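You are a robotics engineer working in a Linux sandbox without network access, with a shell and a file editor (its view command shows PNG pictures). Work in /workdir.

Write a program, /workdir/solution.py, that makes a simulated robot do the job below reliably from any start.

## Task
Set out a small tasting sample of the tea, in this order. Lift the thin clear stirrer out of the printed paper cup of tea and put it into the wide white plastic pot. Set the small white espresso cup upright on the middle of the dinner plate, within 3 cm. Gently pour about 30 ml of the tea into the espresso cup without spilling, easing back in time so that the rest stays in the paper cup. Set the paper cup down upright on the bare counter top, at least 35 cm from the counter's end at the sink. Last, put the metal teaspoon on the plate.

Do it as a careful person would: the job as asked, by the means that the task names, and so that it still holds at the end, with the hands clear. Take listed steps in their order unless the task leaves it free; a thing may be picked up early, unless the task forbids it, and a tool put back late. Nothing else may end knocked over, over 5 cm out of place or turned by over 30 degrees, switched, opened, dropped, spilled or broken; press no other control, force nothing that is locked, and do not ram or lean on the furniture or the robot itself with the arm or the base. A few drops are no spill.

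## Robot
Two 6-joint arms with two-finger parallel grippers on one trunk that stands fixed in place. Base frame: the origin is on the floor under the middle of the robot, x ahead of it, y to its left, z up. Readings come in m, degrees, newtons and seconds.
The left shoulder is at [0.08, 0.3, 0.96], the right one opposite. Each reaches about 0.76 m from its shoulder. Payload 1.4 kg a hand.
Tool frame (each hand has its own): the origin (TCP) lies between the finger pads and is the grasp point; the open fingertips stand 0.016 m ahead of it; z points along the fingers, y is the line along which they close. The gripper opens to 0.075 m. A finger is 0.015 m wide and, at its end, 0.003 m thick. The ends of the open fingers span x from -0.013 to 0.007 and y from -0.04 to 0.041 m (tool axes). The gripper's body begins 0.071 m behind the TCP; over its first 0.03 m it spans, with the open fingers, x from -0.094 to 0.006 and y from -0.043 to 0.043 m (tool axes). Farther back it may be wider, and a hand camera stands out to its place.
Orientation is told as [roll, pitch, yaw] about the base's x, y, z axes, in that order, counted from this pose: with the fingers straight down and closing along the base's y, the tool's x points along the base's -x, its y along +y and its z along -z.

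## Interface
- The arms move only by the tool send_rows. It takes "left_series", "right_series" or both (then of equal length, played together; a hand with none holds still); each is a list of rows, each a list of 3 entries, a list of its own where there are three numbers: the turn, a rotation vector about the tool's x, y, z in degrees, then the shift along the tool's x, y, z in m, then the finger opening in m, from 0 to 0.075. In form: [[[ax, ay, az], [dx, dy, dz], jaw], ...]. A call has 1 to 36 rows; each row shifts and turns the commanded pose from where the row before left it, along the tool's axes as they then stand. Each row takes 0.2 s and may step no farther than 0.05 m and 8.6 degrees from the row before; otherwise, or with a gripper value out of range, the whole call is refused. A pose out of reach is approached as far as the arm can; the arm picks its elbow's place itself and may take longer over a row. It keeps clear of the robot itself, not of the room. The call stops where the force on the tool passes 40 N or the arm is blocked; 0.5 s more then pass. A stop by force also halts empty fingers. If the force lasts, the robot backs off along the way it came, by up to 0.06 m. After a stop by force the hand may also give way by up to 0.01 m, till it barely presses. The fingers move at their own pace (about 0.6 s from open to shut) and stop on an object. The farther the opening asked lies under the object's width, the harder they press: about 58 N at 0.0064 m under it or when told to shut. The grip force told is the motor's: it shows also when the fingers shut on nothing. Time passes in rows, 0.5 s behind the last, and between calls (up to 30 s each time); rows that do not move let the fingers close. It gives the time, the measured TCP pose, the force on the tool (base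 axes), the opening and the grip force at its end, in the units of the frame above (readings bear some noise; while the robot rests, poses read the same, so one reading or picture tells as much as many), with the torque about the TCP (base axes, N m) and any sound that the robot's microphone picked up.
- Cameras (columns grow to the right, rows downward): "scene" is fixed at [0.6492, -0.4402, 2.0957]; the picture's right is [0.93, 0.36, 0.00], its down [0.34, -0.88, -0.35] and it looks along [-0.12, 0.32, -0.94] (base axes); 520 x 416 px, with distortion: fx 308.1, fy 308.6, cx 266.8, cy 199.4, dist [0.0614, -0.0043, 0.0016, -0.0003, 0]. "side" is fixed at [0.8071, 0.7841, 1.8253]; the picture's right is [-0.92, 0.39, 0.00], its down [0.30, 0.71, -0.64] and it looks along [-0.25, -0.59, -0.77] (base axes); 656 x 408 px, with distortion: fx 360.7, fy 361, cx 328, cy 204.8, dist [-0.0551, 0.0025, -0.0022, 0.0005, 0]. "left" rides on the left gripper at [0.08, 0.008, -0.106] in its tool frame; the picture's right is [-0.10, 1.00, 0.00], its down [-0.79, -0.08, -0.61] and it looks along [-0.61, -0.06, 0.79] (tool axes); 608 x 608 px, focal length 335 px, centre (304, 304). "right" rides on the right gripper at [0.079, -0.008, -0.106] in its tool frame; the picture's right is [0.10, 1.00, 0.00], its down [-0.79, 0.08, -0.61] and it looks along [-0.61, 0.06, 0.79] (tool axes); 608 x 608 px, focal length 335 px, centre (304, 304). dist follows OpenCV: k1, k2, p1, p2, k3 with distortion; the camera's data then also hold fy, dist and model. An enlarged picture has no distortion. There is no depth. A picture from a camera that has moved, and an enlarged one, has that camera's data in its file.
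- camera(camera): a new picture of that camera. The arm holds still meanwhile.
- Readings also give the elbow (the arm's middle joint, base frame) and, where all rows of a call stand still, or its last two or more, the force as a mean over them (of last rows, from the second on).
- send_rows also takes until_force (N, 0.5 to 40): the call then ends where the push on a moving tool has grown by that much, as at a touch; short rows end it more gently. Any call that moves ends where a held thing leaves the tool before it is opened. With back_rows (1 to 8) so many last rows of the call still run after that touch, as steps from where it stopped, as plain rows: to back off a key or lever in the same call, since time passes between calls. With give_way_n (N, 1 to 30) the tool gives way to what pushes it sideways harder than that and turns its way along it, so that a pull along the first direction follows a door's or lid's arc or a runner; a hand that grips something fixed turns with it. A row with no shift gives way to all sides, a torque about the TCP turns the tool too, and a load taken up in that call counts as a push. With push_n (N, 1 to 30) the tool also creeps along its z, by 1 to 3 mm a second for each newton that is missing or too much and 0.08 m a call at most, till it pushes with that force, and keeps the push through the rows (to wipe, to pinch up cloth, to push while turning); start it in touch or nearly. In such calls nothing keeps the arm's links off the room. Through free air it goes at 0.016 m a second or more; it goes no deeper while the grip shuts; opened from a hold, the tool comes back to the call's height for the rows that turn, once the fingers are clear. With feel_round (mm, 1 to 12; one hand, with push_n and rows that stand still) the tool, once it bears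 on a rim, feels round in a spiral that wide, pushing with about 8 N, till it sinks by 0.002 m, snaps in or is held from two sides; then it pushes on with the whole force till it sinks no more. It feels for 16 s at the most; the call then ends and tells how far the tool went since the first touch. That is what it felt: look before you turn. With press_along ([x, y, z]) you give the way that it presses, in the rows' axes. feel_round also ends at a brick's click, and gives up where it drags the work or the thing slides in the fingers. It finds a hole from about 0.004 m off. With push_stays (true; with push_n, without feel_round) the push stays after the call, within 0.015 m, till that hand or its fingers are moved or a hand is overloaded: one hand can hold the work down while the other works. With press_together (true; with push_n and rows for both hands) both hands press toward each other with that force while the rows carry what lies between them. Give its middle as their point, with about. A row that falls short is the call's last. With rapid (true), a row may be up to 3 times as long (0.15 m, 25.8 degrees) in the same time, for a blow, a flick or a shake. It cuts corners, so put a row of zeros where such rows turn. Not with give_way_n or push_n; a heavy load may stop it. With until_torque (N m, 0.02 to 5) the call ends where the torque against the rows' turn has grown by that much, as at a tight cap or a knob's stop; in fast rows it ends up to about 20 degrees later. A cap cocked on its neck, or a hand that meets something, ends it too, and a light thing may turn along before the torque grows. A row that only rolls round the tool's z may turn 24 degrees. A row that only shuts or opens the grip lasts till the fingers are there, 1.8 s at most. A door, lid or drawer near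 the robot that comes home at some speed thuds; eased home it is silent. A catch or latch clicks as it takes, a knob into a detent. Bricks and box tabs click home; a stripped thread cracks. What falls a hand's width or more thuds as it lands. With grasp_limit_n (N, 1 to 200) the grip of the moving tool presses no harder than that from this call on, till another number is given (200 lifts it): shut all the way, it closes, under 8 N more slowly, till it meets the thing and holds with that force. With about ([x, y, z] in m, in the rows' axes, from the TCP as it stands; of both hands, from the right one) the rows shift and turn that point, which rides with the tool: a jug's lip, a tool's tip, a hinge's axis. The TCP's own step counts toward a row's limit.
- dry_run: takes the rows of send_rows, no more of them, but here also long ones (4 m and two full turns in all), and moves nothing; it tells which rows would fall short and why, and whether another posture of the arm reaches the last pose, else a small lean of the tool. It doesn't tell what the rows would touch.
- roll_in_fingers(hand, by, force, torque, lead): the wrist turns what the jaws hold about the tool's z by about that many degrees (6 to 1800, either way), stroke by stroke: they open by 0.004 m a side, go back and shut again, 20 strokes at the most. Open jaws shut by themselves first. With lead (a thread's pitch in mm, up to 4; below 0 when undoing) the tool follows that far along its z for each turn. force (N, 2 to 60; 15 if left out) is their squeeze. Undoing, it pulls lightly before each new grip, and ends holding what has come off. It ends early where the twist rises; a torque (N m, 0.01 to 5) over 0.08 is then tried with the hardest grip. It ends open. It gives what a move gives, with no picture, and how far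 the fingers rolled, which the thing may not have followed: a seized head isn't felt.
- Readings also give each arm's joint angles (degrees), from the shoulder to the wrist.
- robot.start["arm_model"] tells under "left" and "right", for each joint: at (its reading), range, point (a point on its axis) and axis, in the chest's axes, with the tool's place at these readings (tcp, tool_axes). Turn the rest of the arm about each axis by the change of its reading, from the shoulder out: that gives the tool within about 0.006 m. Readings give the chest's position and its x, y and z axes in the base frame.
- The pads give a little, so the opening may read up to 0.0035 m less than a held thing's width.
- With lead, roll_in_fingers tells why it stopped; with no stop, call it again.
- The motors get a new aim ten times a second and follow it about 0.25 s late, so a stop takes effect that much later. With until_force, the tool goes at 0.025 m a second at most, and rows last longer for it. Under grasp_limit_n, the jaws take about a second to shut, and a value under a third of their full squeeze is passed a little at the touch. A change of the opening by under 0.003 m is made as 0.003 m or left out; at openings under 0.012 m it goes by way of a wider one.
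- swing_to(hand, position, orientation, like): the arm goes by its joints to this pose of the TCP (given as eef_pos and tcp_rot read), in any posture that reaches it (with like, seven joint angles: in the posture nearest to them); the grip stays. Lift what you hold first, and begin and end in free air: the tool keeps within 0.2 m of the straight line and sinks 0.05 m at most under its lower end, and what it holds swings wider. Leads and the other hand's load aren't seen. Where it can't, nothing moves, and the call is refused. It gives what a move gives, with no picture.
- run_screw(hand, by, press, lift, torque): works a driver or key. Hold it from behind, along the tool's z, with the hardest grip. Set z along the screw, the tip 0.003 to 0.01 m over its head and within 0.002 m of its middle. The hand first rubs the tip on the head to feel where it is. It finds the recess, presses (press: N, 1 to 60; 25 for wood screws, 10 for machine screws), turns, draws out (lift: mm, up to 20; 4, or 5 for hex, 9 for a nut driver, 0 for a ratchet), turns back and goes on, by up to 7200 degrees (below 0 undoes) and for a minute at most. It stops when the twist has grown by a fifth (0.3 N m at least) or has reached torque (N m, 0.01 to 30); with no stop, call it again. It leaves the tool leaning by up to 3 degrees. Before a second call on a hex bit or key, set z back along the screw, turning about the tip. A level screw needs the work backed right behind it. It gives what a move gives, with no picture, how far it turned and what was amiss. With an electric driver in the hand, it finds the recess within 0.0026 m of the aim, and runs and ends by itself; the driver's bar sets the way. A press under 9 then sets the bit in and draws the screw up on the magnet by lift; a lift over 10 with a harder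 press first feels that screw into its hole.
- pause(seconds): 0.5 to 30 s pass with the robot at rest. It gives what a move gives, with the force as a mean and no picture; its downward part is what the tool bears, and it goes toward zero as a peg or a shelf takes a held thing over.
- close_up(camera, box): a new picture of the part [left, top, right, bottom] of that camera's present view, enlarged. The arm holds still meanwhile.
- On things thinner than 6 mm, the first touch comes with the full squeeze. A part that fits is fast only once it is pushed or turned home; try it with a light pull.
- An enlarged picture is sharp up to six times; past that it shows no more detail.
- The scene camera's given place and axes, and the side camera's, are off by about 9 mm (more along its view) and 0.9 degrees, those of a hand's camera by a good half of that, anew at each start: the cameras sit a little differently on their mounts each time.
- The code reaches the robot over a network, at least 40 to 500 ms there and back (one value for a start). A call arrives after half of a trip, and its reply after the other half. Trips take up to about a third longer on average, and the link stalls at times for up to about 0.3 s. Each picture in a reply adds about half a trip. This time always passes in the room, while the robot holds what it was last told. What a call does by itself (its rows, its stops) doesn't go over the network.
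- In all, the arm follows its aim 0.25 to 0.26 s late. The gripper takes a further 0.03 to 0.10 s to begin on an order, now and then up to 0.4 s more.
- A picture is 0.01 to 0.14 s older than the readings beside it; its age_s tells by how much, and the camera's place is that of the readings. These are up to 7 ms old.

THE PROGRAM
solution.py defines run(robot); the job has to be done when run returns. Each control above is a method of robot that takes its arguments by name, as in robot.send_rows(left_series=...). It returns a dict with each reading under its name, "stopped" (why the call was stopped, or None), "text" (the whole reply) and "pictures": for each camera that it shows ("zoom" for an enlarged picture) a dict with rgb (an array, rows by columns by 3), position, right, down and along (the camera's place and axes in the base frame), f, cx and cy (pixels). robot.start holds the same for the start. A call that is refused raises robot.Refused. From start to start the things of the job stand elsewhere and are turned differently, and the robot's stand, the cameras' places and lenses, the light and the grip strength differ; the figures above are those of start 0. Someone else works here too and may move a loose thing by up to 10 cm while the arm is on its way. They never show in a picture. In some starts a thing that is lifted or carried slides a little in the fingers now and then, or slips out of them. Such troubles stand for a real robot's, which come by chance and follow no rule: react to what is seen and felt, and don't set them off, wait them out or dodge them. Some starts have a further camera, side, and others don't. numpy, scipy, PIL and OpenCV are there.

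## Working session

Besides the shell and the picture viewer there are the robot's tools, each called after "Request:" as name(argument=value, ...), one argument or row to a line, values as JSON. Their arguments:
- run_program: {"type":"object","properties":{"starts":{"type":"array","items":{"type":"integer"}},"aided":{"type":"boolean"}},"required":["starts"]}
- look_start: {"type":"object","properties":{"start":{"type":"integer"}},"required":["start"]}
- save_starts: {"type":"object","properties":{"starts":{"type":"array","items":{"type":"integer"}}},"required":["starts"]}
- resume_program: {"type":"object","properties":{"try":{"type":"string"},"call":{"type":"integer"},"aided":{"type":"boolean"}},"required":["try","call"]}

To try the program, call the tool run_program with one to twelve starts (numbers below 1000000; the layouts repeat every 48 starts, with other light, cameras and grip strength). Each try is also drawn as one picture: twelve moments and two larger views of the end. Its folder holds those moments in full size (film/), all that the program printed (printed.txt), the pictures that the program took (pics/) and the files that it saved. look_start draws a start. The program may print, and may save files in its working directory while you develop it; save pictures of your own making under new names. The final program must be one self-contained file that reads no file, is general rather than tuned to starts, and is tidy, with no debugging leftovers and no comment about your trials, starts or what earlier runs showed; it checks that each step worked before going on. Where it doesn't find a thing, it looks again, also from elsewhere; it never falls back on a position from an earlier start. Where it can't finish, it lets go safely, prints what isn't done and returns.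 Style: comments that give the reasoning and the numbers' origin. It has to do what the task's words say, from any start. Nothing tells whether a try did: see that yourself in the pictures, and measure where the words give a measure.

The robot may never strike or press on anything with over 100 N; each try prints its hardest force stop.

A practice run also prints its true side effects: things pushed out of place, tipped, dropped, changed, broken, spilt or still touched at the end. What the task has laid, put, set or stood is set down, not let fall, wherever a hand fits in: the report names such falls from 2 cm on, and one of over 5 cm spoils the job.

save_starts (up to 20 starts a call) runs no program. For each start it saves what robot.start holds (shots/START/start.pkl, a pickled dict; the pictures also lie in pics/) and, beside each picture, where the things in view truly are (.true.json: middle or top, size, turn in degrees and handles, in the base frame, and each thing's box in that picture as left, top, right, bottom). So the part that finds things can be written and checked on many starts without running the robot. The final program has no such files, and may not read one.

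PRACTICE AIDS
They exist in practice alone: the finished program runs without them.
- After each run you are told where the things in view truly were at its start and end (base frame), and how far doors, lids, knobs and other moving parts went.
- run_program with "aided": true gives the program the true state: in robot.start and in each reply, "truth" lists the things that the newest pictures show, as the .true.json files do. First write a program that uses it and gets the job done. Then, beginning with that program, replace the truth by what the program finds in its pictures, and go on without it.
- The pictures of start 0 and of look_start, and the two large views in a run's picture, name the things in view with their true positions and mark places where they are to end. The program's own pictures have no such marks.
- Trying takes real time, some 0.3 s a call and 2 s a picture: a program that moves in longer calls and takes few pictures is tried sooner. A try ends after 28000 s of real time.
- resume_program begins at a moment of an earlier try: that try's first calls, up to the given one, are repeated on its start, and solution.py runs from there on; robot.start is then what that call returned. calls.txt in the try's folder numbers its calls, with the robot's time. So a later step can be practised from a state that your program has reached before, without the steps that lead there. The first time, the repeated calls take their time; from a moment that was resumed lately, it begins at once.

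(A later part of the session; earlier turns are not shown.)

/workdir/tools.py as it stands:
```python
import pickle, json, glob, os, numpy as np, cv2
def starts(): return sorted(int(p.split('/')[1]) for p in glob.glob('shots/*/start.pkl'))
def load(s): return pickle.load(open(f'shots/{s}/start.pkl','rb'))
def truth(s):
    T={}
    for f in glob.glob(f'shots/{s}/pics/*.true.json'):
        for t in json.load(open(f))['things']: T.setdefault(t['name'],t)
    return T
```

```bash
cd /workdir; python3 -c "
from tools import *
for s in starts():
    T=truth(s); d=load(s)
    o=[f'{s:2d}']
    for n in ['paper cup','deli pot','espresso cup','dinner plate','teaspoon','drink stirrer']:
        if n in T: t=T[n]; o.append(f\"{n[:2]} {t['centre'][0]:.3f} {t['centre'][1]:.3f} {t['yaw']:.0f}\")
        else: o.append(n[:2]+' -')
    if 'cooled counter top' in T:o.append(str(T['cooled counter top']['top'][:2]))
    print('|'.join(o), len(d['pictures']))
print(truth(1)['drink stirrer']); print(truth(1)['teaspoon']);print([truth(s).get('deep steel pan') for s in starts()[:8]])
"
python3 -c "
from tools import *
S=starts()
for k in range(0,len(S),12):
    ims=[]
    for s in S[k:k+12]:
        im=load(s)['pictures']['scene']['rgb'][:,:,::-1].copy(); cv2.putText(im,str(s),(5,25),0,1,(0,255,0),2); ims.append(im)
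    while len(ims)<12: ims.append(ims[0]*0)
    cv2.imwrite(f'/tmp/m{k//12}.png',np.vstack([np.hstack(ims[i:i+4]) for i in range(0,12,4)]))
"
```

```text
 0|pa 0.550 -0.498 -90|de 0.686 -0.525 169|es 0.432 -0.270 137|di 0.720 -0.246 -102|te 0.363 -0.652 -30|dr -|[0.71, 0.55] 4
 1|pa 0.550 -0.498 -90|de 0.702 -0.611 152|es 0.454 -0.311 -116|di 0.678 -0.253 -90|te 0.391 -0.509 152|dr 0.559 -0.505 -92|[0.71, 0.55] 4
 3|pa 0.550 -0.498 -90|de 0.708 -0.618 76|es 0.420 -0.306 -171|di 0.702 -0.194 156|te 0.534 -0.588 2|dr 0.559 -0.505 -92|[0.71, 0.55] 4
 4|pa 0.650 -0.098 -90|de 0.785 -0.220 73|es 0.469 0.066 108|di 0.769 0.191 104|te 0.441 -0.240 59|dr 0.659 -0.105 -92|[0.81, 0.95] 4
 5|pa 0.550 -0.448 -90|de 0.718 -0.570 91|es 0.415 -0.265 23|di 0.666 -0.152 6|te 0.377 -0.579 113|dr -|[0.71, 0.6] 4
 6|pa 0.550 -0.498 -90|de 0.678 -0.539 87|es 0.502 -0.251 146|di 0.705 -0.245 172|te 0.440 -0.579 -127|dr 0.559 -0.505 -92|[0.71, 0.55] 4
 7|pa 0.550 -0.398 -90|de 0.637 -0.561 175|es 0.429 -0.218 -169|di 0.637 -0.156 0|te 0.368 -0.428 7|dr 0.559 -0.405 -92 4
 8|pa 0.550 -0.448 -90|de 0.677 -0.490 -97|es 0.419 -0.243 -161|di 0.721 -0.241 6|te 0.558 -0.588 -110|dr 0.559 -0.455 -92|[0.71, 0.6] 4
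 9|pa 0.550 -0.448 -90|de 0.735 -0.478 175|es 0.403 -0.206 -171|di 0.630 -0.185 -67|te 0.550 -0.566 -118|dr 0.559 -0.455 -92|[0.71, 0.6] 4
10|pa 0.550 -0.498 -90|de 0.712 -0.535 -131|es 0.386 -0.253 -18|di 0.709 -0.224 -85|te 0.398 -0.554 -30|dr -|[0.71, 0.55] 4
11|pa 0.550 -0.398 -90|de 0.663 -0.391 121|es 0.360 -0.268 -8|di 0.587 -0.172 91|te 0.382 -0.548 147|dr 0.559 -0.405 -92|[0.71, 0.65] 4
12|pa 0.550 -0.398 -90|de 0.711 -0.426 -29|es 0.426 -0.224 -60|di 0.652 -0.159 93|te 0.376 -0.497 -75|dr 0.559 -0.405 -92|[0.71, 0.65] 4
13|pa 0.550 -0.448 -90|de 0.514 -0.554 174|es 0.373 -0.221 42|di 0.690 -0.152 -88|te 0.380 -0.483 -118|dr 0.559 -0.455 -92|[0.71, 0.6] 4
14|pa 0.550 -0.498 -90|de 0.584 -0.628 -180|es 0.471 -0.233 -39|di 0.716 -0.234 158|te 0.433 -0.500 44|dr 0.559 -0.505 -92|[0.71, 0.55] 4
15|pa 0.550 -0.498 -90|de 0.598 -0.620 -140|es 0.485 -0.196 75|di 0.660 -0.330 -90|te 0.352 -0.596 -112|dr 0.559 -0.505 -92|[0.71, 0.55] 4
16|pa 0.550 -0.598 -90|de 0.663 -0.683 168|es 0.377 -0.465 83|di 0.709 -0.314 8|te 0.393 -0.622 83|dr -|[0.71, 0.45] 4
17|pa 0.550 -0.498 -90|de 0.585 -0.599 -90|es 0.450 -0.289 175|di 0.643 -0.212 -91|te 0.409 -0.571 123|dr 0.559 -0.505 -92|[0.71, 0.55] 4
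18|pa 0.550 -0.398 -90|de 0.709 -0.494 -69|es 0.447 -0.266 -107|di 0.640 -0.210 173|te 0.421 -0.534 103|dr 0.559 -0.405 -92|[0.71, 0.65] 4
19|pa 0.600 -0.048 -90|de 0.792 -0.178 83|es 0.482 0.146 -148|di 0.739 0.239 -32|te 0.484 -0.131 -131|dr 0.609 -0.055 -92|[0.76, 1.0] 4
20|pa 0.550 -0.398 -90|de 0.717 -0.422 -104|es 0.429 -0.103 67|di 0.707 -0.165 -163|te 0.369 -0.454 -3|dr 0.559 -0.405 -92|[0.71, 0.65] 4
21|pa 0.550 -0.398 -90|de 0.721 -0.426 -48|es 0.456 -0.123 89|di 0.729 -0.143 -71|te 0.364 -0.528 152|dr -|[0.71, 0.65] 4
22|pa 0.550 -0.498 -90|de 0.657 -0.658 -95|es 0.406 -0.259 -6|di 0.702 -0.286 9|te 0.384 -0.572 -6|dr 0.559 -0.505 -92|[0.71, 0.55] 4
23|pa 0.550 -0.398 -90|de 0.667 -0.469 -126|es 0.395 -0.194 -69|di 0.739 -0.148 -75|te 0.379 -0.563 -8|dr -|[0.71, 0.65] 4
24|pa 0.550 -0.498 -90|de 0.653 -0.638 147|es 0.373 -0.271 -172|di 0.663 -0.264 92|te 0.445 -0.632 -155|dr 0.559 -0.505 -92|[0.71, 0.55] 4
25|pa 0.550 -0.398 -90|de 0.688 -0.475 -27|es 0.490 -0.241 -21|di 0.731 -0.155 157|te 0.433 -0.423 -20|dr -|[0.71, 0.65] 4
26|pa 0.550 -0.498 -90|de 0.685 -0.589 -156|es 0.474 -0.310 100|di 0.649 -0.318 -89|te 0.452 -0.477 99|dr 0.559 -0.505 -92|[0.71, 0.55] 4
27|pa 0.550 -0.498 -90|de 0.700 -0.628 -42|es 0.344 -0.296 -128|di 0.700 -0.237 66|te 0.425 -0.547 144|dr -|[0.71, 0.55] 4
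28|pa 0.600 -0.048 -90|de 0.719 -0.143 -163|es 0.417 0.090 -69|di 0.775 0.215 90|te 0.573 -0.177 -94|dr 0.609 -0.055 -92|[0.76, 1.0] 4
29|pa 0.550 -0.398 -90|de 0.726 -0.537 74|es 0.478 -0.244 6|di 0.710 -0.154 107|te 0.397 -0.457 -159|dr 0.559 -0.405 -92|[0.71, 0.65] 4
30|pa 0.550 -0.398 -90|de 0.724 -0.419 -1|es 0.335 -0.205 171|di 0.575 -0.165 70|te 0.410 -0.500 136|dr 0.559 -0.405 -92 4
31|pa 0.550 -0.398 -90|de 0.680 -0.481 -98|es 0.349 -0.267 -104|di 0.658 -0.109 76|te 0.407 -0.473 -118|dr 0.559 -0.405 -92|[0.71, 0.65] 4
32|pa 0.550 -0.098 -90|de 0.732 -0.218 6|es 0.448 0.127 -103|di 0.755 0.166 25|te 0.425 -0.201 -180|dr 0.559 -0.105 -92 4
33|pa 0.550 -0.448 -90|de 0.655 -0.438 7|es 0.357 -0.230 -27|di 0.708 -0.198 66|te 0.363 -0.550 -76|dr 0.559 -0.455 -92|[0.71, 0.6] 4
34|pa 0.550 -0.498 -90|de 0.608 -0.607 80|es 0.476 -0.366 46|di 0.737 -0.271 7|te 0.453 -0.643 172|dr 0.559 -0.505 -92|[0.71, 0.55] 4
35|pa 0.550 -0.498 -90|de 0.686 -0.570 -172|es 0.424 -0.244 40|di 0.683 -0.237 -27|te 0.425 -0.503 -61|dr 0.559 -0.505 -92|[0.71, 0.55] 4
36|pa 0.550 -0.398 -90|de 0.643 -0.548 158|es 0.346 -0.203 -166|di 0.746 -0.161 -20|te 0.426 -0.402 179|dr 0.559 -0.405 -92|[0.71, 0.65] 4
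37|pa 0.550 -0.598 -90|de 0.541 -0.728 -157|es 0.430 -0.485 -80|di 0.667 -0.303 177|te 0.429 -0.643 97|dr 0.559 -0.605 -92|[0.71, 0.45] 4
38|pa 0.550 -0.348 -90|de 0.671 -0.462 161|es 0.472 -0.176 98|di 0.719 -0.074 97|te 0.529 -0.486 105|dr 0.559 -0.355 -92 4
39|pa 0.550 -0.498 -90|de 0.512 -0.626 67|es 0.439 -0.245 175|di 0.683 -0.200 137|te 0.350 -0.593 -125|dr -|[0.71, 0.55] 4
40|pa 0.550 -0.498 -90|de 0.690 -0.527 32|es 0.408 -0.218 137|di 0.670 -0.274 -104|te 0.502 -0.600 31|dr 0.559 -0.505 -92|[0.71, 0.55] 4
41|pa 0.550 -0.498 -90|de 0.659 -0.545 -72|es 0.473 -0.336 -159|di 0.771 -0.260 104|te 0.459 -0.591 92|dr 0.559 -0.505 -92|[0.71, 0.55] 4
42|pa 0.550 -0.498 -90|de 0.713 -0.569 -172|es 0.364 -0.272 -55|di 0.702 -0.225 95|te 0.567 -0.612 35|dr 0.559 -0.505 -92|[0.71, 0.55] 4
43|pa 0.550 -0.398 -90|de 0.685 -0.509 123|es 0.336 -0.163 95|di 0.678 -0.148 -29|te 0.496 -0.533 -121|dr 0.559 -0.405 -92|[0.71, 0.65] 4
44|pa 0.550 -0.398 -90|de 0.739 -0.528 -77|es 0.462 -0.282 -51|di 0.660 -0.230 -90|te 0.368 -0.532 113|dr 0.559 -0.405 -92|[0.71, 0.65] 4
45|pa 0.550 -0.498 -90|de 0.695 -0.500 82|es 0.459 -0.341 69|di 0.667 -0.230 -99|te 0.369 -0.520 -19|dr 0.559 -0.505 -92|[0.71, 0.55] 4
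47|pa 0.550 -0.498 -90|de 0.663 -0.532 45|es 0.372 -0.299 -5|di 0.667 -0.269 -14|te 0.531 -0.637 115|dr 0.559 -0.505 -92|[0.71, 0.55] 4
48|pa 0.550 -0.498 -90|de 0.686 -0.525 169|es 0.432 -0.270 137|di 0.720 -0.246 -102|te 0.363 -0.652 -30|dr -|[0.71, 0.55] 4
49|pa 0.550 -0.498 -90|de 0.702 -0.611 152|es 0.454 -0.311 -116|di 0.678 -0.253 -90|te 0.391 -0.509 152|dr -|[0.71, 0.55] 4
51|pa 0.550 -0.498 -90|de 0.708 -0.618 76|es 0.420 -0.306 -171|di 0.702 -0.194 156|te 0.534 -0.588 2|dr 0.559 -0.505 -92|[0.71, 0.55] 4
52|pa 0.650 -0.098 -90|de 0.785 -0.220 73|es 0.469 0.066 108|di 0.769 0.191 104|te 0.441 -0.240 59|dr 0.659 -0.105 -92 4
53|pa 0.550 -0.448 -90|de 0.718 -0.570 91|es 0.415 -0.265 23|di 0.666 -0.152 6|te 0.377 -0.579 113|dr 0.559 -0.455 -92|[0.71, 0.6] 4
54|pa 0.550 -0.498 -90|de 0.678 -0.539 87|es 0.502 -0.251 146|di 0.705 -0.245 172|te 0.440 -0.579 -127|dr 0.559 -0.505 -92|[0.71, 0.55] 4
55|pa 0.550 -0.398 -90|de 0.637 -0.561 175|es 0.429 -0.218 -169|di 0.637 -0.156 0|te 0.368 -0.428 7|dr 0.559 -0.405 -92 4
56|pa 0.550 -0.448 -90|de 0.677 -0.490 -97|es 0.419 -0.243 -161|di 0.721 -0.241 6|te 0.558 -0.588 -110|dr 0.559 -0.455 -92|[0.71, 0.6] 4
57|pa 0.550 -0.448 -90|de 0.735 -0.478 175|es 0.403 -0.206 -171|di 0.630 -0.185 -67|te 0.550 -0.566 -118|dr 0.559 -0.455 -92|[0.71, 0.6] 4
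59|pa 0.550 -0.398 -90|de 0.663 -0.391 121|es 0.360 -0.268 -8|di 0.587 -0.172 91|te 0.382 -0.548 147|dr -|[0.71, 0.65] 4
{'name': 'drink stirrer', 'centre': [0.559, -0.505, 0.907], 'size': [0.006, 0.002, 0.115], 'yaw': -92.0, 'tilt': 28, 'foot_top_z': [0.855, 0.959]}
{'name': 'teaspoon', 'centre': [0.391, -0.509, 0.857], 'size': [0.14, 0.029, 0.014], 'yaw': 152.0, 'tilt': 0, 'foot_top_z': [0.85, 0.864], 'handles': [[0.408, -0.518, 0.857]], 'box': [368, 112, 395, 123]}
[None, None, None, {'name': 'deep steel pan', 'centre': [0.692, -0.518, 0.94], 'size': [0.36, 0.165, 0.12], 'yaw': -1.0, 'tilt': 0, 'foot_top_z': [0.88, 1.0], 'box': [188, 29, 325, 91]}, None, None, {'name': 'deep steel pan', 'centre': [0.592, -0.818, 0.94], 'size': [0.36, 0.165, 0.12], 'yaw': -1.0, 'tilt': 0, 'foot_top_z': [0.88, 1.0], 'box': [270, 22, 373, 76]}, None]
```

View /tmp/m0.png

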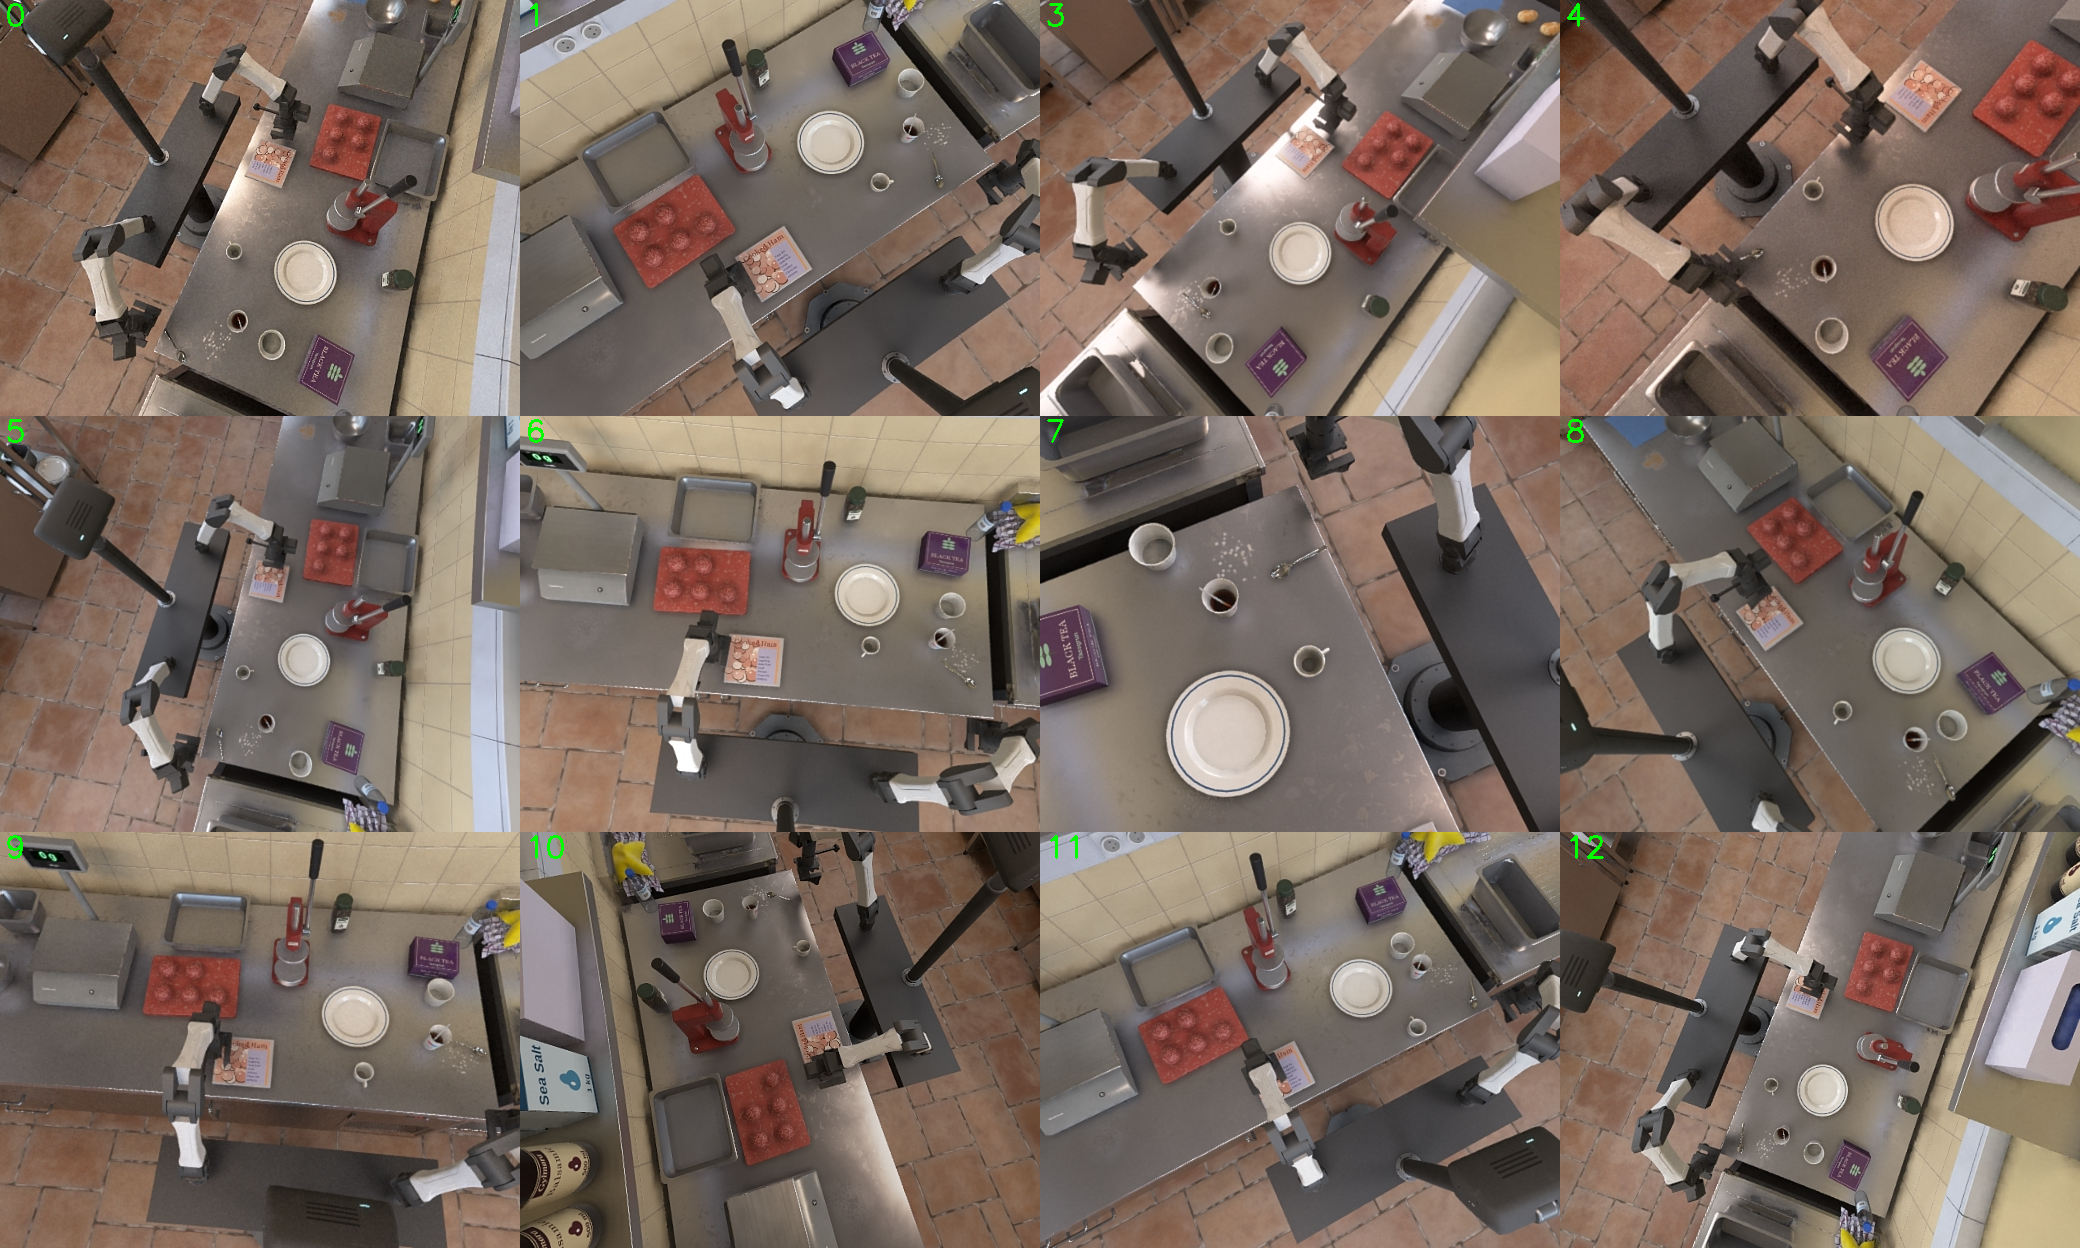

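View /tmp/m1.png

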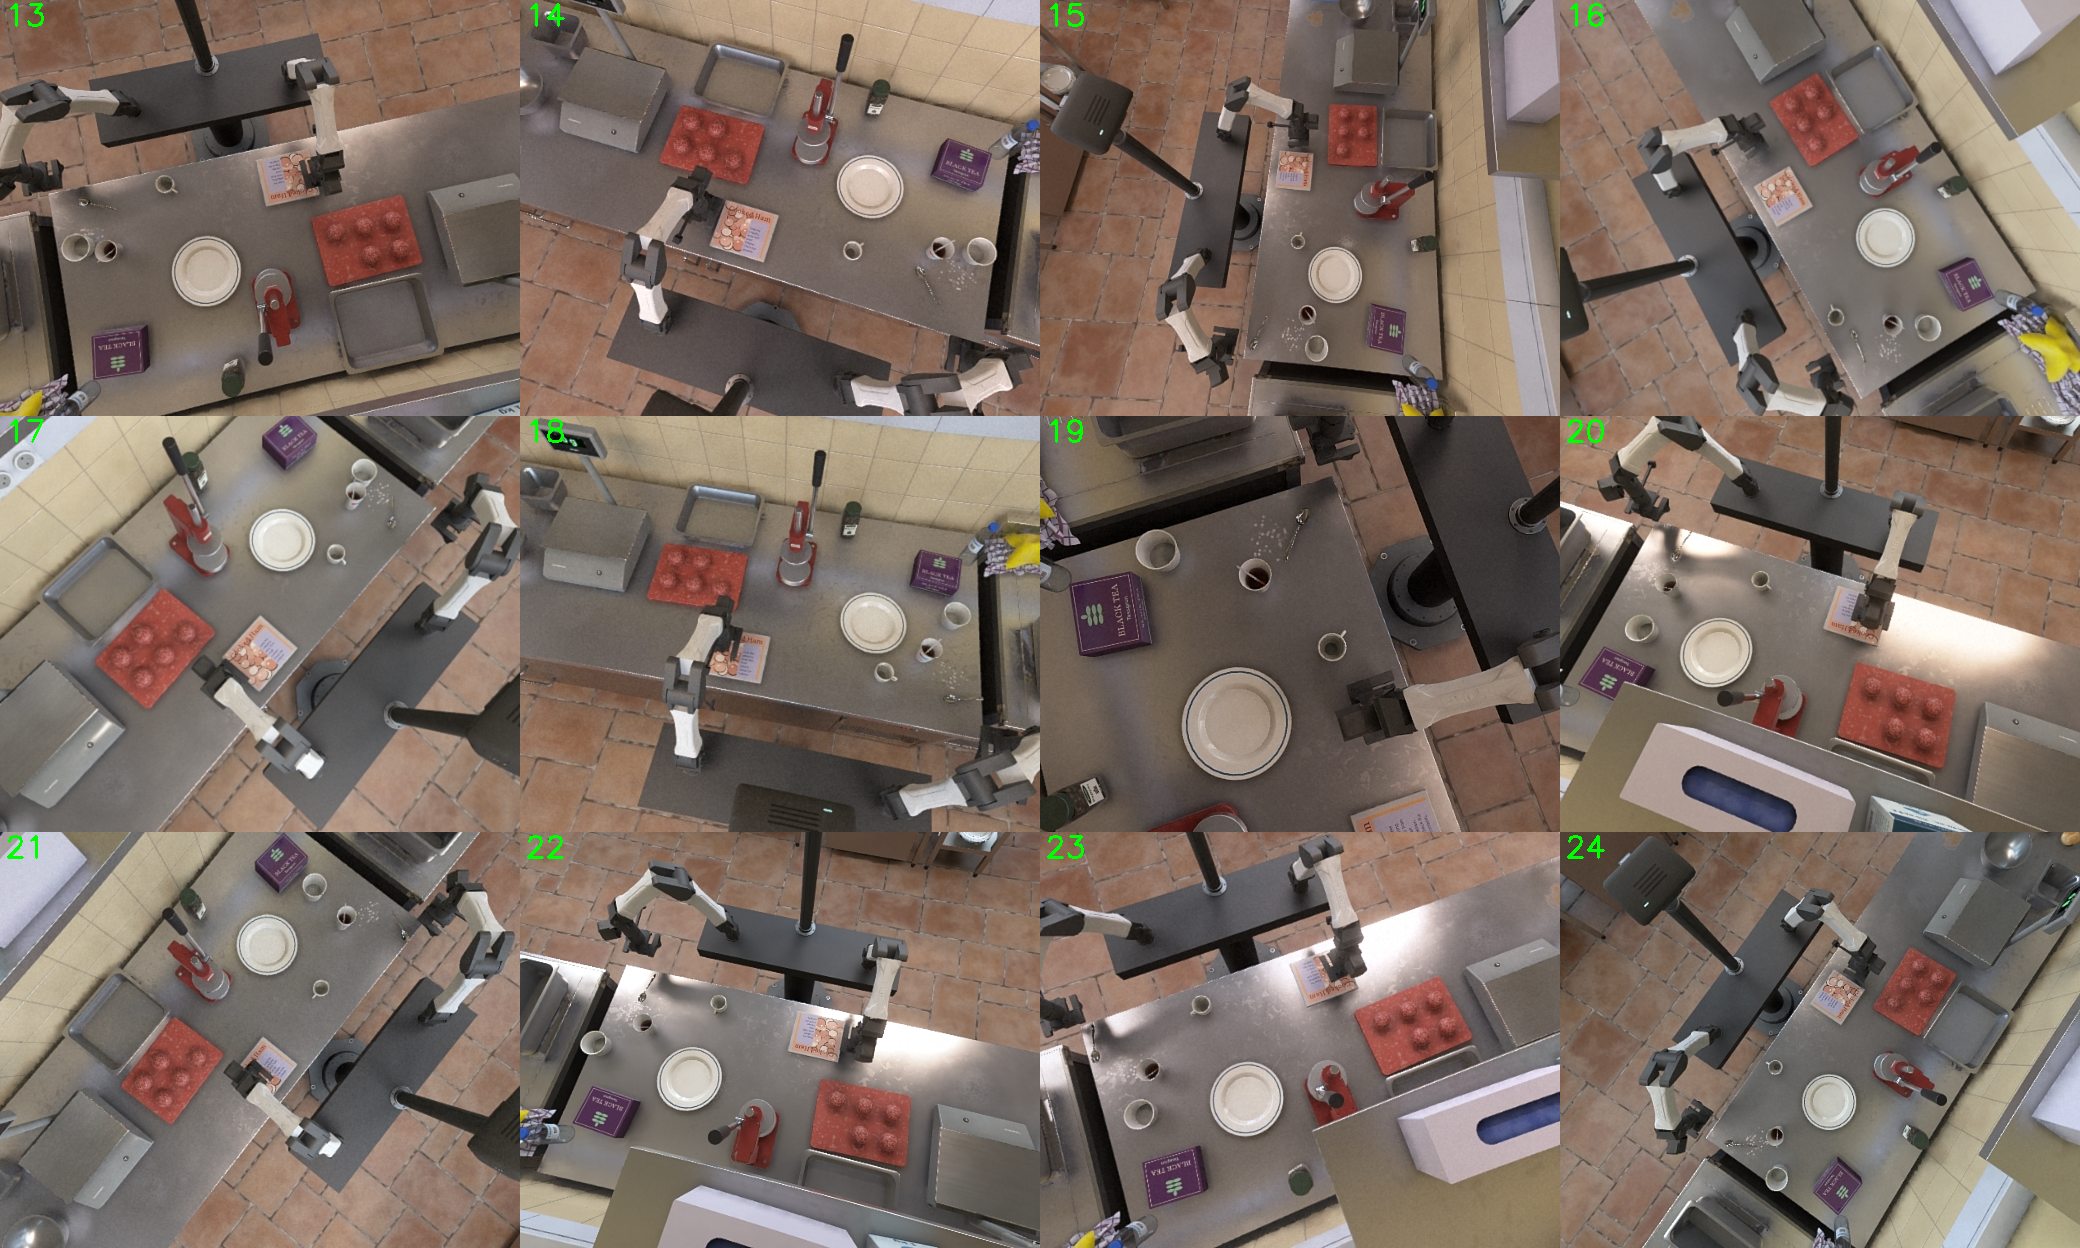

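View /tmp/m2.png

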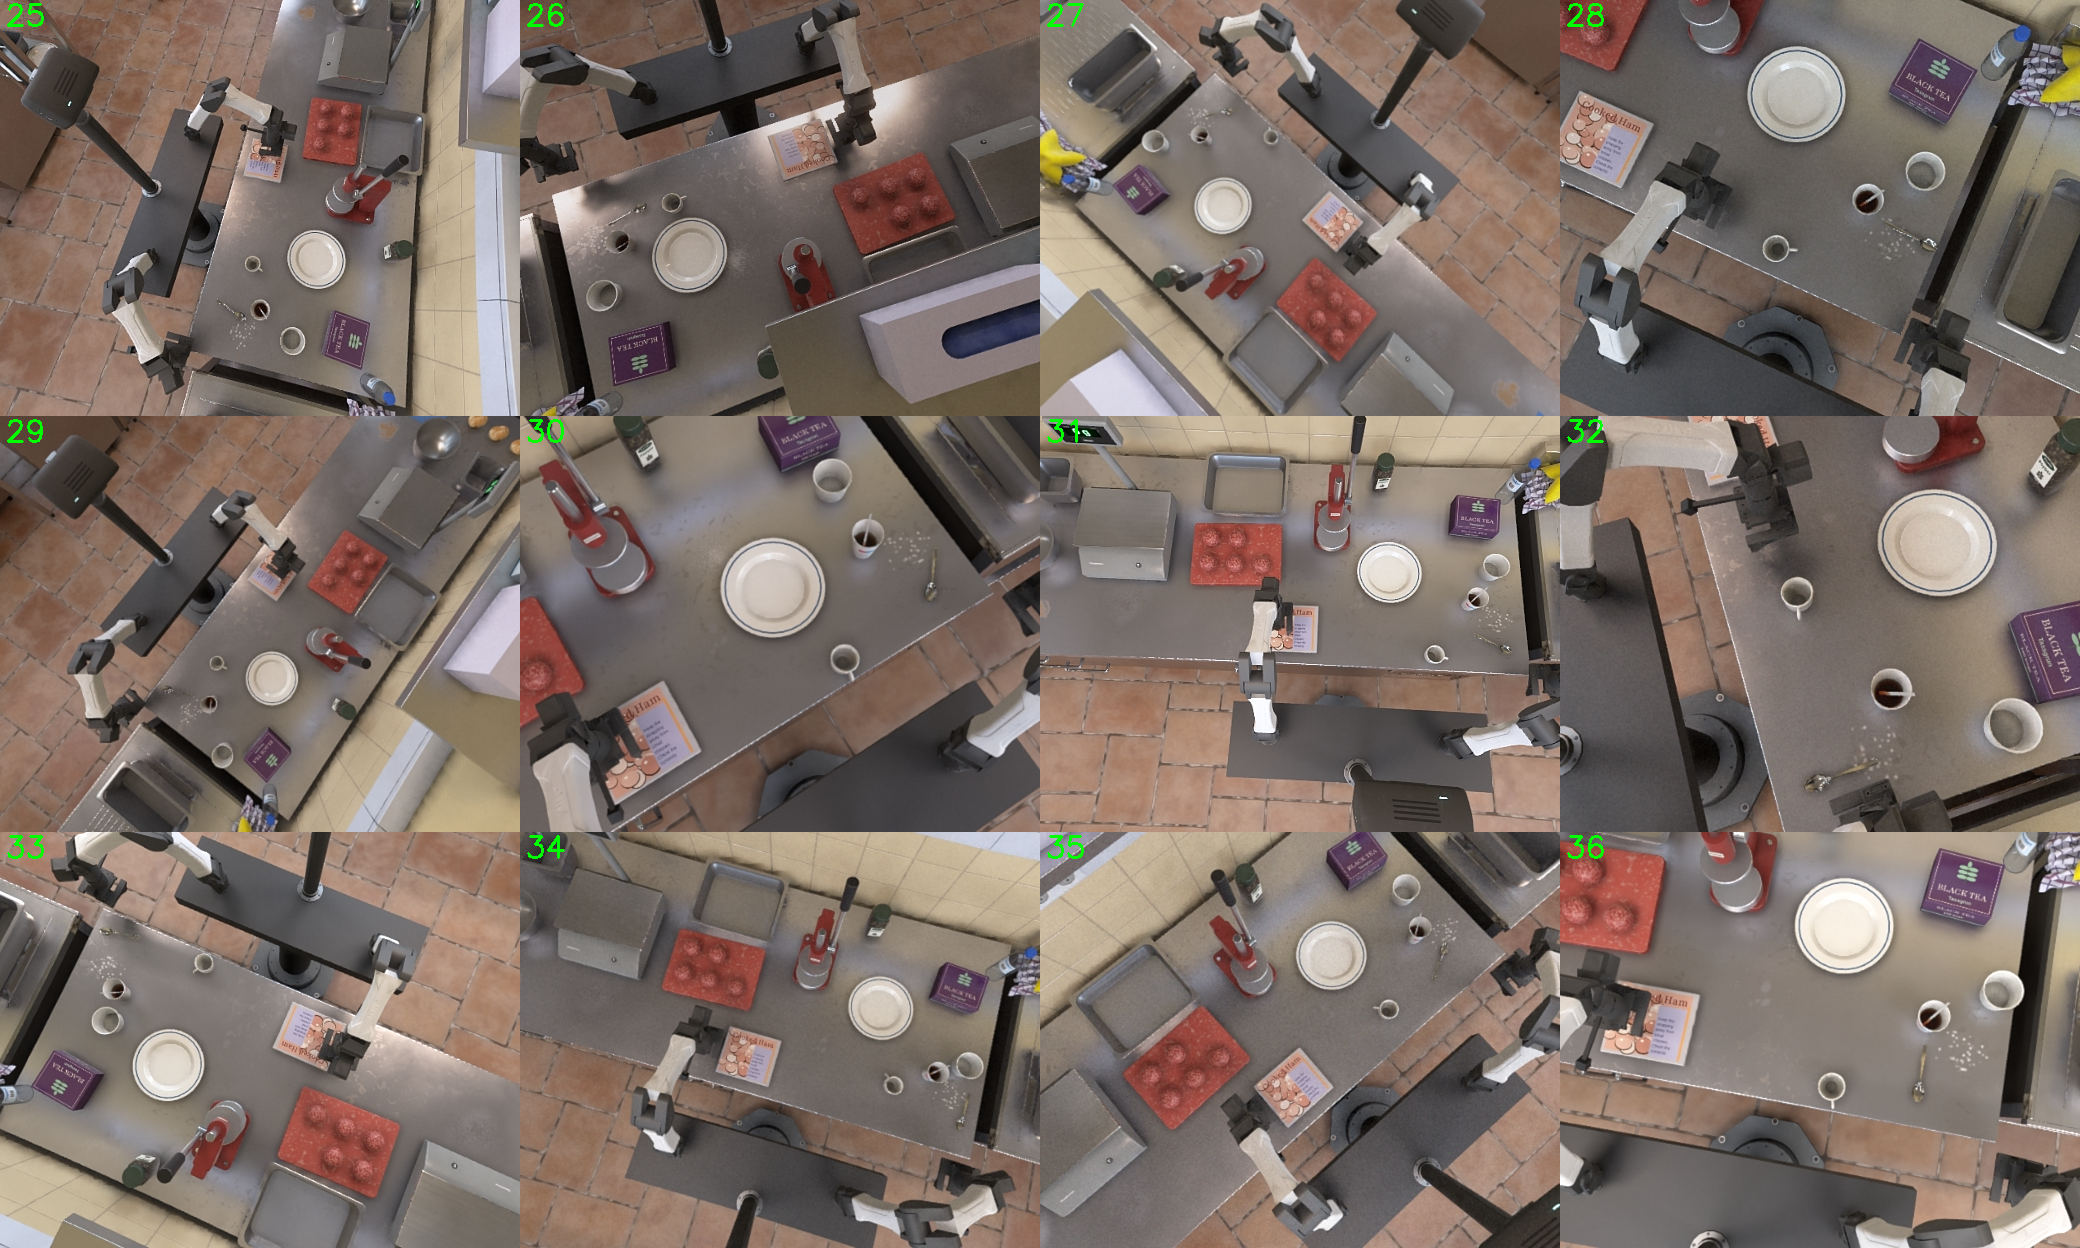

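```bash
cd /workdir; cat > solution.py <<'E'
import numpy as np, pickle, time, cv2
from scipy.spatial.transform import Rotation as Rot
R0=np.diag([-1.,1,-1])
def pose(r,h): return np.array(r[h+'_eef_pos']), Rot.from_euler('xyz',r[h+'_tcp_rot'],degrees=True).as_matrix()@R0
def project(p,X):
    X=np.atleast_2d(X)-p['position']; x=X@p['right']; y=X@p['down']; z=X@p['along']; x=x/z;y=y/z
    if 'dist' in p:
        k1,k2,p1,p2,k3=p['dist']; r2=x*x+y*y; k=1+k1*r2+k2*r2**2+k3*r2**3
        x,y=x*k+2*p1*x*y+p2*(r2+2*x*x), y*k+p1*(r2+2*y*y)+2*p2*x*y
    return np.c_[p['f']*x+p['cx'],p.get('fy',p['f'])*y+p['cy']]
def aim(az,dn,roll=0):
    return Rot.from_euler('z',az,degrees=True).as_matrix()@Rot.from_euler('y',dn-90,degrees=True).as_matrix()@R0@Rot.from_euler('z',roll,degrees=True).as_matrix()
def run(robot):
    log=[]
    def rec(tag,r):
        log.append((tag,r)); print('==',tag,'%.1f'%time.time(),{k:v['rgb'].shape for k,v in r.get('pictures',{}).items()},r['stopped'] if 'stopped' in r else '')
        return r
    s=robot.start; print(dir(robot)); 
    T={t['name']:t for t in s['truth']['things']} if isinstance(s['truth'],dict) else {t['name']:t for t in s['truth']}
    print(s['truth'])
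    sc=s['pictures']['scene']
    for n,hw in [('paper cup',35),('deli pot',35),('espresso cup',35),('teaspoon',35),('dinner plate',60)]:
        u=project(sc,T[n]['centre'])[0]
        r=rec(n,robot.close_up(camera='scene',box=[int(u[0]-hw),int(u[1]-hw),int(u[0]+hw),int(u[1]+hw)]))
    print(r['text']); print({k:v for k,v in r['pictures']['zoom'].items() if k!='rgb'})
    u=project(sc,s['left_eef_pos']+np.array([0,0,.1]))[0]
    rec('hand',robot.close_up(camera='scene',box=[int(u[0]-50),int(u[1]-50),int(u[0]+50),int(u[1]+50)]))
    if 'side' in s['pictures']:
        for h in ('left','right'):
            u=project(s['pictures']['side'],s[h+'_eef_pos']+np.array([0,0,.1]))[0]
            try: rec('hand',robot.close_up(camera='side',box=[int(u[0]-60),int(u[1]-60),int(u[0]+60),int(u[1]+60)]))
            except robot.Refused as e: print(e)
    h='right'
    cp,cR=pose(s,h)
    def go(p,R,jaw=.075,**kw):
        nonlocal cp,cR
        rv=Rot.from_matrix(cR.T@R).as_rotvec()
        n=int(max(np.linalg.norm(p-cp)/.025,np.degrees(np.linalg.norm(rv))/6,1))+1
        rows=[];Rk=cR
        for k in range(n):
            rows.append([list(np.degrees(rv/n)),list(Rk.T@(p-cp)/n),jaw]); Rk=Rk@Rot.from_rotvec(rv/n).as_matrix()
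        r=rec('go',robot.send_rows(**{h+'_series':rows},**kw))
        cp,cR=p,R
        mp,mR=pose(r,h); print('err',(mp-p).round(4),np.degrees(Rot.from_matrix(mR@R.T).as_rotvec()).round(1),r[h+'_joint angles'],r[h+'_contact_force'])
        return r
    r=go(cp+[0,0,.15],cR); print(r['text']); print(r.keys())
    for k in range(3): r=go(cp,cR)
    c=np.array(T['paper cup']['centre'])
    az=np.degrees(np.arctan2(c[1]+.3,c[0]-.06)); e=np.array([np.cos(np.radians(az)),np.sin(np.radians(az)),0])
    print(robot.dry_run(right_series=[[[0,0,0],[-.5,0,0],.075]])['text'])
    r=go(c-e*.15+[0,0,.15],aim(az,45)); rec('cam',robot.camera(camera='right'))
    r=go(c-e*.06+[0,0,.12],aim(az,45)); rec('cam',robot.camera(camera='right'))
    r=go(c-e*.06+[0,0,.12],aim(az,30)); rec('cam',robot.camera(camera='right'))
    r=go(c-e*.06+[0,0,.12],aim(az,15)); r=rec('cam',robot.camera(camera='right'))
    u=project(r['pictures']['right'],c)[0]
    r=rec('zoom',robot.close_up(camera='right',box=[int(u[0]-120),max(0,int(u[1]-120)),int(u[0]+120),max(0,int(u[1]-120))+240]))
    r=go(c-e*.08+[0,0,.07],aim(az,35)); r=rec('cam',robot.camera(camera='right'))
    print(r['truth'])
    if 'side' in s['pictures']:
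        u=project(s['pictures']['side'],cp+np.array([0,0,.0]))[0]
        try: rec('hand',robot.close_up(camera='side',box=[int(u[0]-60),max(0,int(u[1]-60)),int(u[0]+60),int(u[1]+60)]))
        except robot.Refused as e: print(e)
    r=go(cp,cR,0.0);r=go(cp,cR,0.0); r=rec('cam',robot.camera(camera='right'))
    pickle.dump(log,open('log.pkl','wb'))
E
```

```text
(no output)
```

Request:
run_program(
  starts=[1],
  aided=true,
)

```text
start 1: the program ran to its end; ended at 26 s after 28 calls; force stops 0; side effects: none; picture: runs/005_start1/film.png
truly, at the start (base frame, m): drink stirrer middle [0.559, -0.505, 0.907], turned -92.0 degrees; deli pot middle [0.702, -0.611, 0.881], turned 152.0 degrees; espresso cup middle [0.454, -0.311, 0.878], turned -116.0 degrees; dinner plate middle [0.678, -0.253, 0.862], turned -90.0 degrees; paper cup middle [0.55, -0.498, 0.894], turned -90.0 degrees; cooled counter top top [0.71, 0.55, 0.85], turned -90.0 degrees; teaspoon middle [0.391, -0.509, 0.857], turned 152.0 degrees; ham pack middle [0.43, 0.15, 0.855], turned -90.0 degrees; cooled counter defrost button middle [0.322, -0.541, 0.678], slid to -0.0 (shut 0.0, open 0.004); cooled counter standby button middle [0.322, -0.541, 0.663], slid to -0.0 (shut 0.0, open 0.004); mince portion middle [0.66, 0.27, 0.889], turned 56.0 degrees; mince portion middle [0.66, 0.37, 0.889], turned 67.0 degrees; mince portion middle [0.66, 0.47, 0.889], turned -174.0 degrees; prep board middle [0.71, 0.37, 0.859], turned -88.0 degrees; mince portion middle [0.76, 0.37, 0.889], turned -101.0 degrees; mince portion middle [0.76, 0.47, 0.889], turned 175.0 degrees
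truly, at the end (base frame, m): drink stirrer middle [0.559, -0.505, 0.907], turned -92.0 degrees; deli pot middle [0.702, -0.611, 0.881], turned 152.0 degrees; espresso cup middle [0.454, -0.311, 0.878], turned -116.0 degrees; dinner plate middle [0.678, -0.253, 0.862], turned -90.0 degrees; paper cup middle [0.55, -0.498, 0.894], turned -90.0 degrees; cooled counter top top [0.71, 0.55, 0.85], turned -90.0 degrees; teaspoon middle [0.391, -0.509, 0.857], turned 152.0 degrees; ham pack middle [0.43, 0.15, 0.855], turned -90.0 degrees; mince portion middle [0.66, 0.27, 0.889], turned 56.0 degrees; mince portion middle [0.66, 0.37, 0.889], turned 67.0 degrees; mince portion middle [0.66, 0.47, 0.889], turned -174.0 degrees; prep board middle [0.71, 0.37, 0.859], turned -88.0 degrees; mince portion middle [0.76, 0.37, 0.889], turned -101.0 degrees; mince portion middle [0.76, 0.47, 0.889], turned 175.0 degrees; tea box middle [0.882, -0.524, 0.883], turned -96.0 degrees
truly, parts that move: cooled counter defrost button slides from 0 (shut) to 4 (open) mm: -0 at the start, -0 to -0 on the way, -0 at the end; cooled counter standby button slides from 0 (shut) to 4 (open) mm: -0 at the start, -0 to -0 on the way, -0 at the end
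 (608, 608, 3)} None
[{'name': 'drink stirrer', 'centre': [0.559, -0.505, 0.907], 'size': [0.006, 0.002, 0.115], 'yaw': -92.0, 'tilt': 28, 'foot_top_z': [0.855, 0.959]}, {'name': 'deli pot', 'centre': [0.702, -0.611, 0.881], 'size': [0.092, 0.088, 0.061], 'yaw': 152.0, 'tilt': 0, 'foot_top_z': [0.85, 0.911]}, {'name': 'espresso cup', 'centre': [0.454, -0.311, 0.878], 'size': [0.082, 0.062, 0.055], 'yaw': -116.0, 'tilt': 0, 'foot_top_z': [0.85, 0.905]}, {'name': 'dinner plate', 'centre': [0.678, -0.253, 0.862], 'size': [0.24, 0.24, 0.024], 'yaw': -90.0, 'tilt': 0, 'foot_top_z': [0.85, 0.874]}, {'name': 'paper cup', 'centre': [0.55, -0.498, 0.894], 'size': [0.071, 0.068, 0.088], 'yaw': -90.0, 'tilt': 0, 'foot_top_z': [0.85, 0.938]}, {'name': 'cooled counter top', 'top': [0.71, 0.55, 0.85], 'size': [1.84, 0.78], 'yaw': -90.0}, {'name': 'teaspoon', 'centre': [0.391, -0.509, 0.857], 'size': [0.14, 0.029, 0.014], 'yaw': 152.0, 'tilt': 0, 'foot_top_z': [0.85, 0.864], 'handles': [[0.408, -0.518, 0.857]]}, {'name': 'ham pack', 'centre': [0.43, 0.15, 0.855], 'size': [0.2, 0.175, 0.011], 'yaw': -90.0, 'tilt': 0, 'foot_top_z': [0.85, 0.861]}, {'name': 'mince portion', 'centre': [0.66, 0.27, 0.889], 'size': [0.06, 0.06, 0.042], 'yaw': 56.0, 'tilt': 0, 'foot_top_z': [0.868, 0.91]}, {'name': 'mince portion', 'centre': [0.66, 0.37, 0.889], 'size': [0.06, 0.06, 0.042], 'yaw': 67.0, 'tilt': 0, 'foot_top_z': [0.868, 0.91]}, {'name': 'mince portion', 'centre': [0.66, 0.47, 0.889], 'size': [0.06, 0.06, 0.042], 'yaw': -174.0, 'tilt': 0, 'foot_top_z': [0.868, 0.91]}, {'name': 'prep board', 'centre': [0.71, 0.37, 0.859], 'size': [0.34, 0.25, 0.018], 'yaw': -88.0, 'tilt': 0, 'foot_top_z': [0.85, 0.868]}, {'name': 'mince portion', 'centre': [0.76, 0.37, 0.889], 'size': [0.06, 0.06, 0.042], 'yaw':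 -101.0, 'tilt': 0, 'foot_top_z': [0.868, 0.91]}, {'name': 'mince portion', 'centre': [0.76, 0.47, 0.889], 'size': [0.06, 0.06, 0.042], 'yaw': 175.0, 'tilt': 0, 'foot_top_z': [0.868, 0.91]}, {'name': 'tea box', 'centre': [0.882, -0.524, 0.883], 'size': [0.16, 0.135, 0.066], 'yaw': -96.0, 'tilt': 0, 'foot_top_z': [0.85, 0.916]}]
== hand 1798176825.2 {'zoom': (412, 656, 3)} None
== go 1798176828.3 {} None
err [-0.0014 -0.0001 -0.0176] [-0.3 -0.3  0.1] [-22.0, 5.3, 0.0, 122.7, -3.5, 90.1, -0.2] [-2.5, 0.7, 0.3]
== go 1798176831.6 {} None
err [-0.0013 -0.0001 -0.0175] [-0.3 -0.3  0.1] [-22.0, 5.3, 0.0, 122.7, -3.5, 90.1, -0.2] [-2.0, 1.4, -0.2]
== cam 1798176833.4 {'right': (608, 608, 3)} None
```

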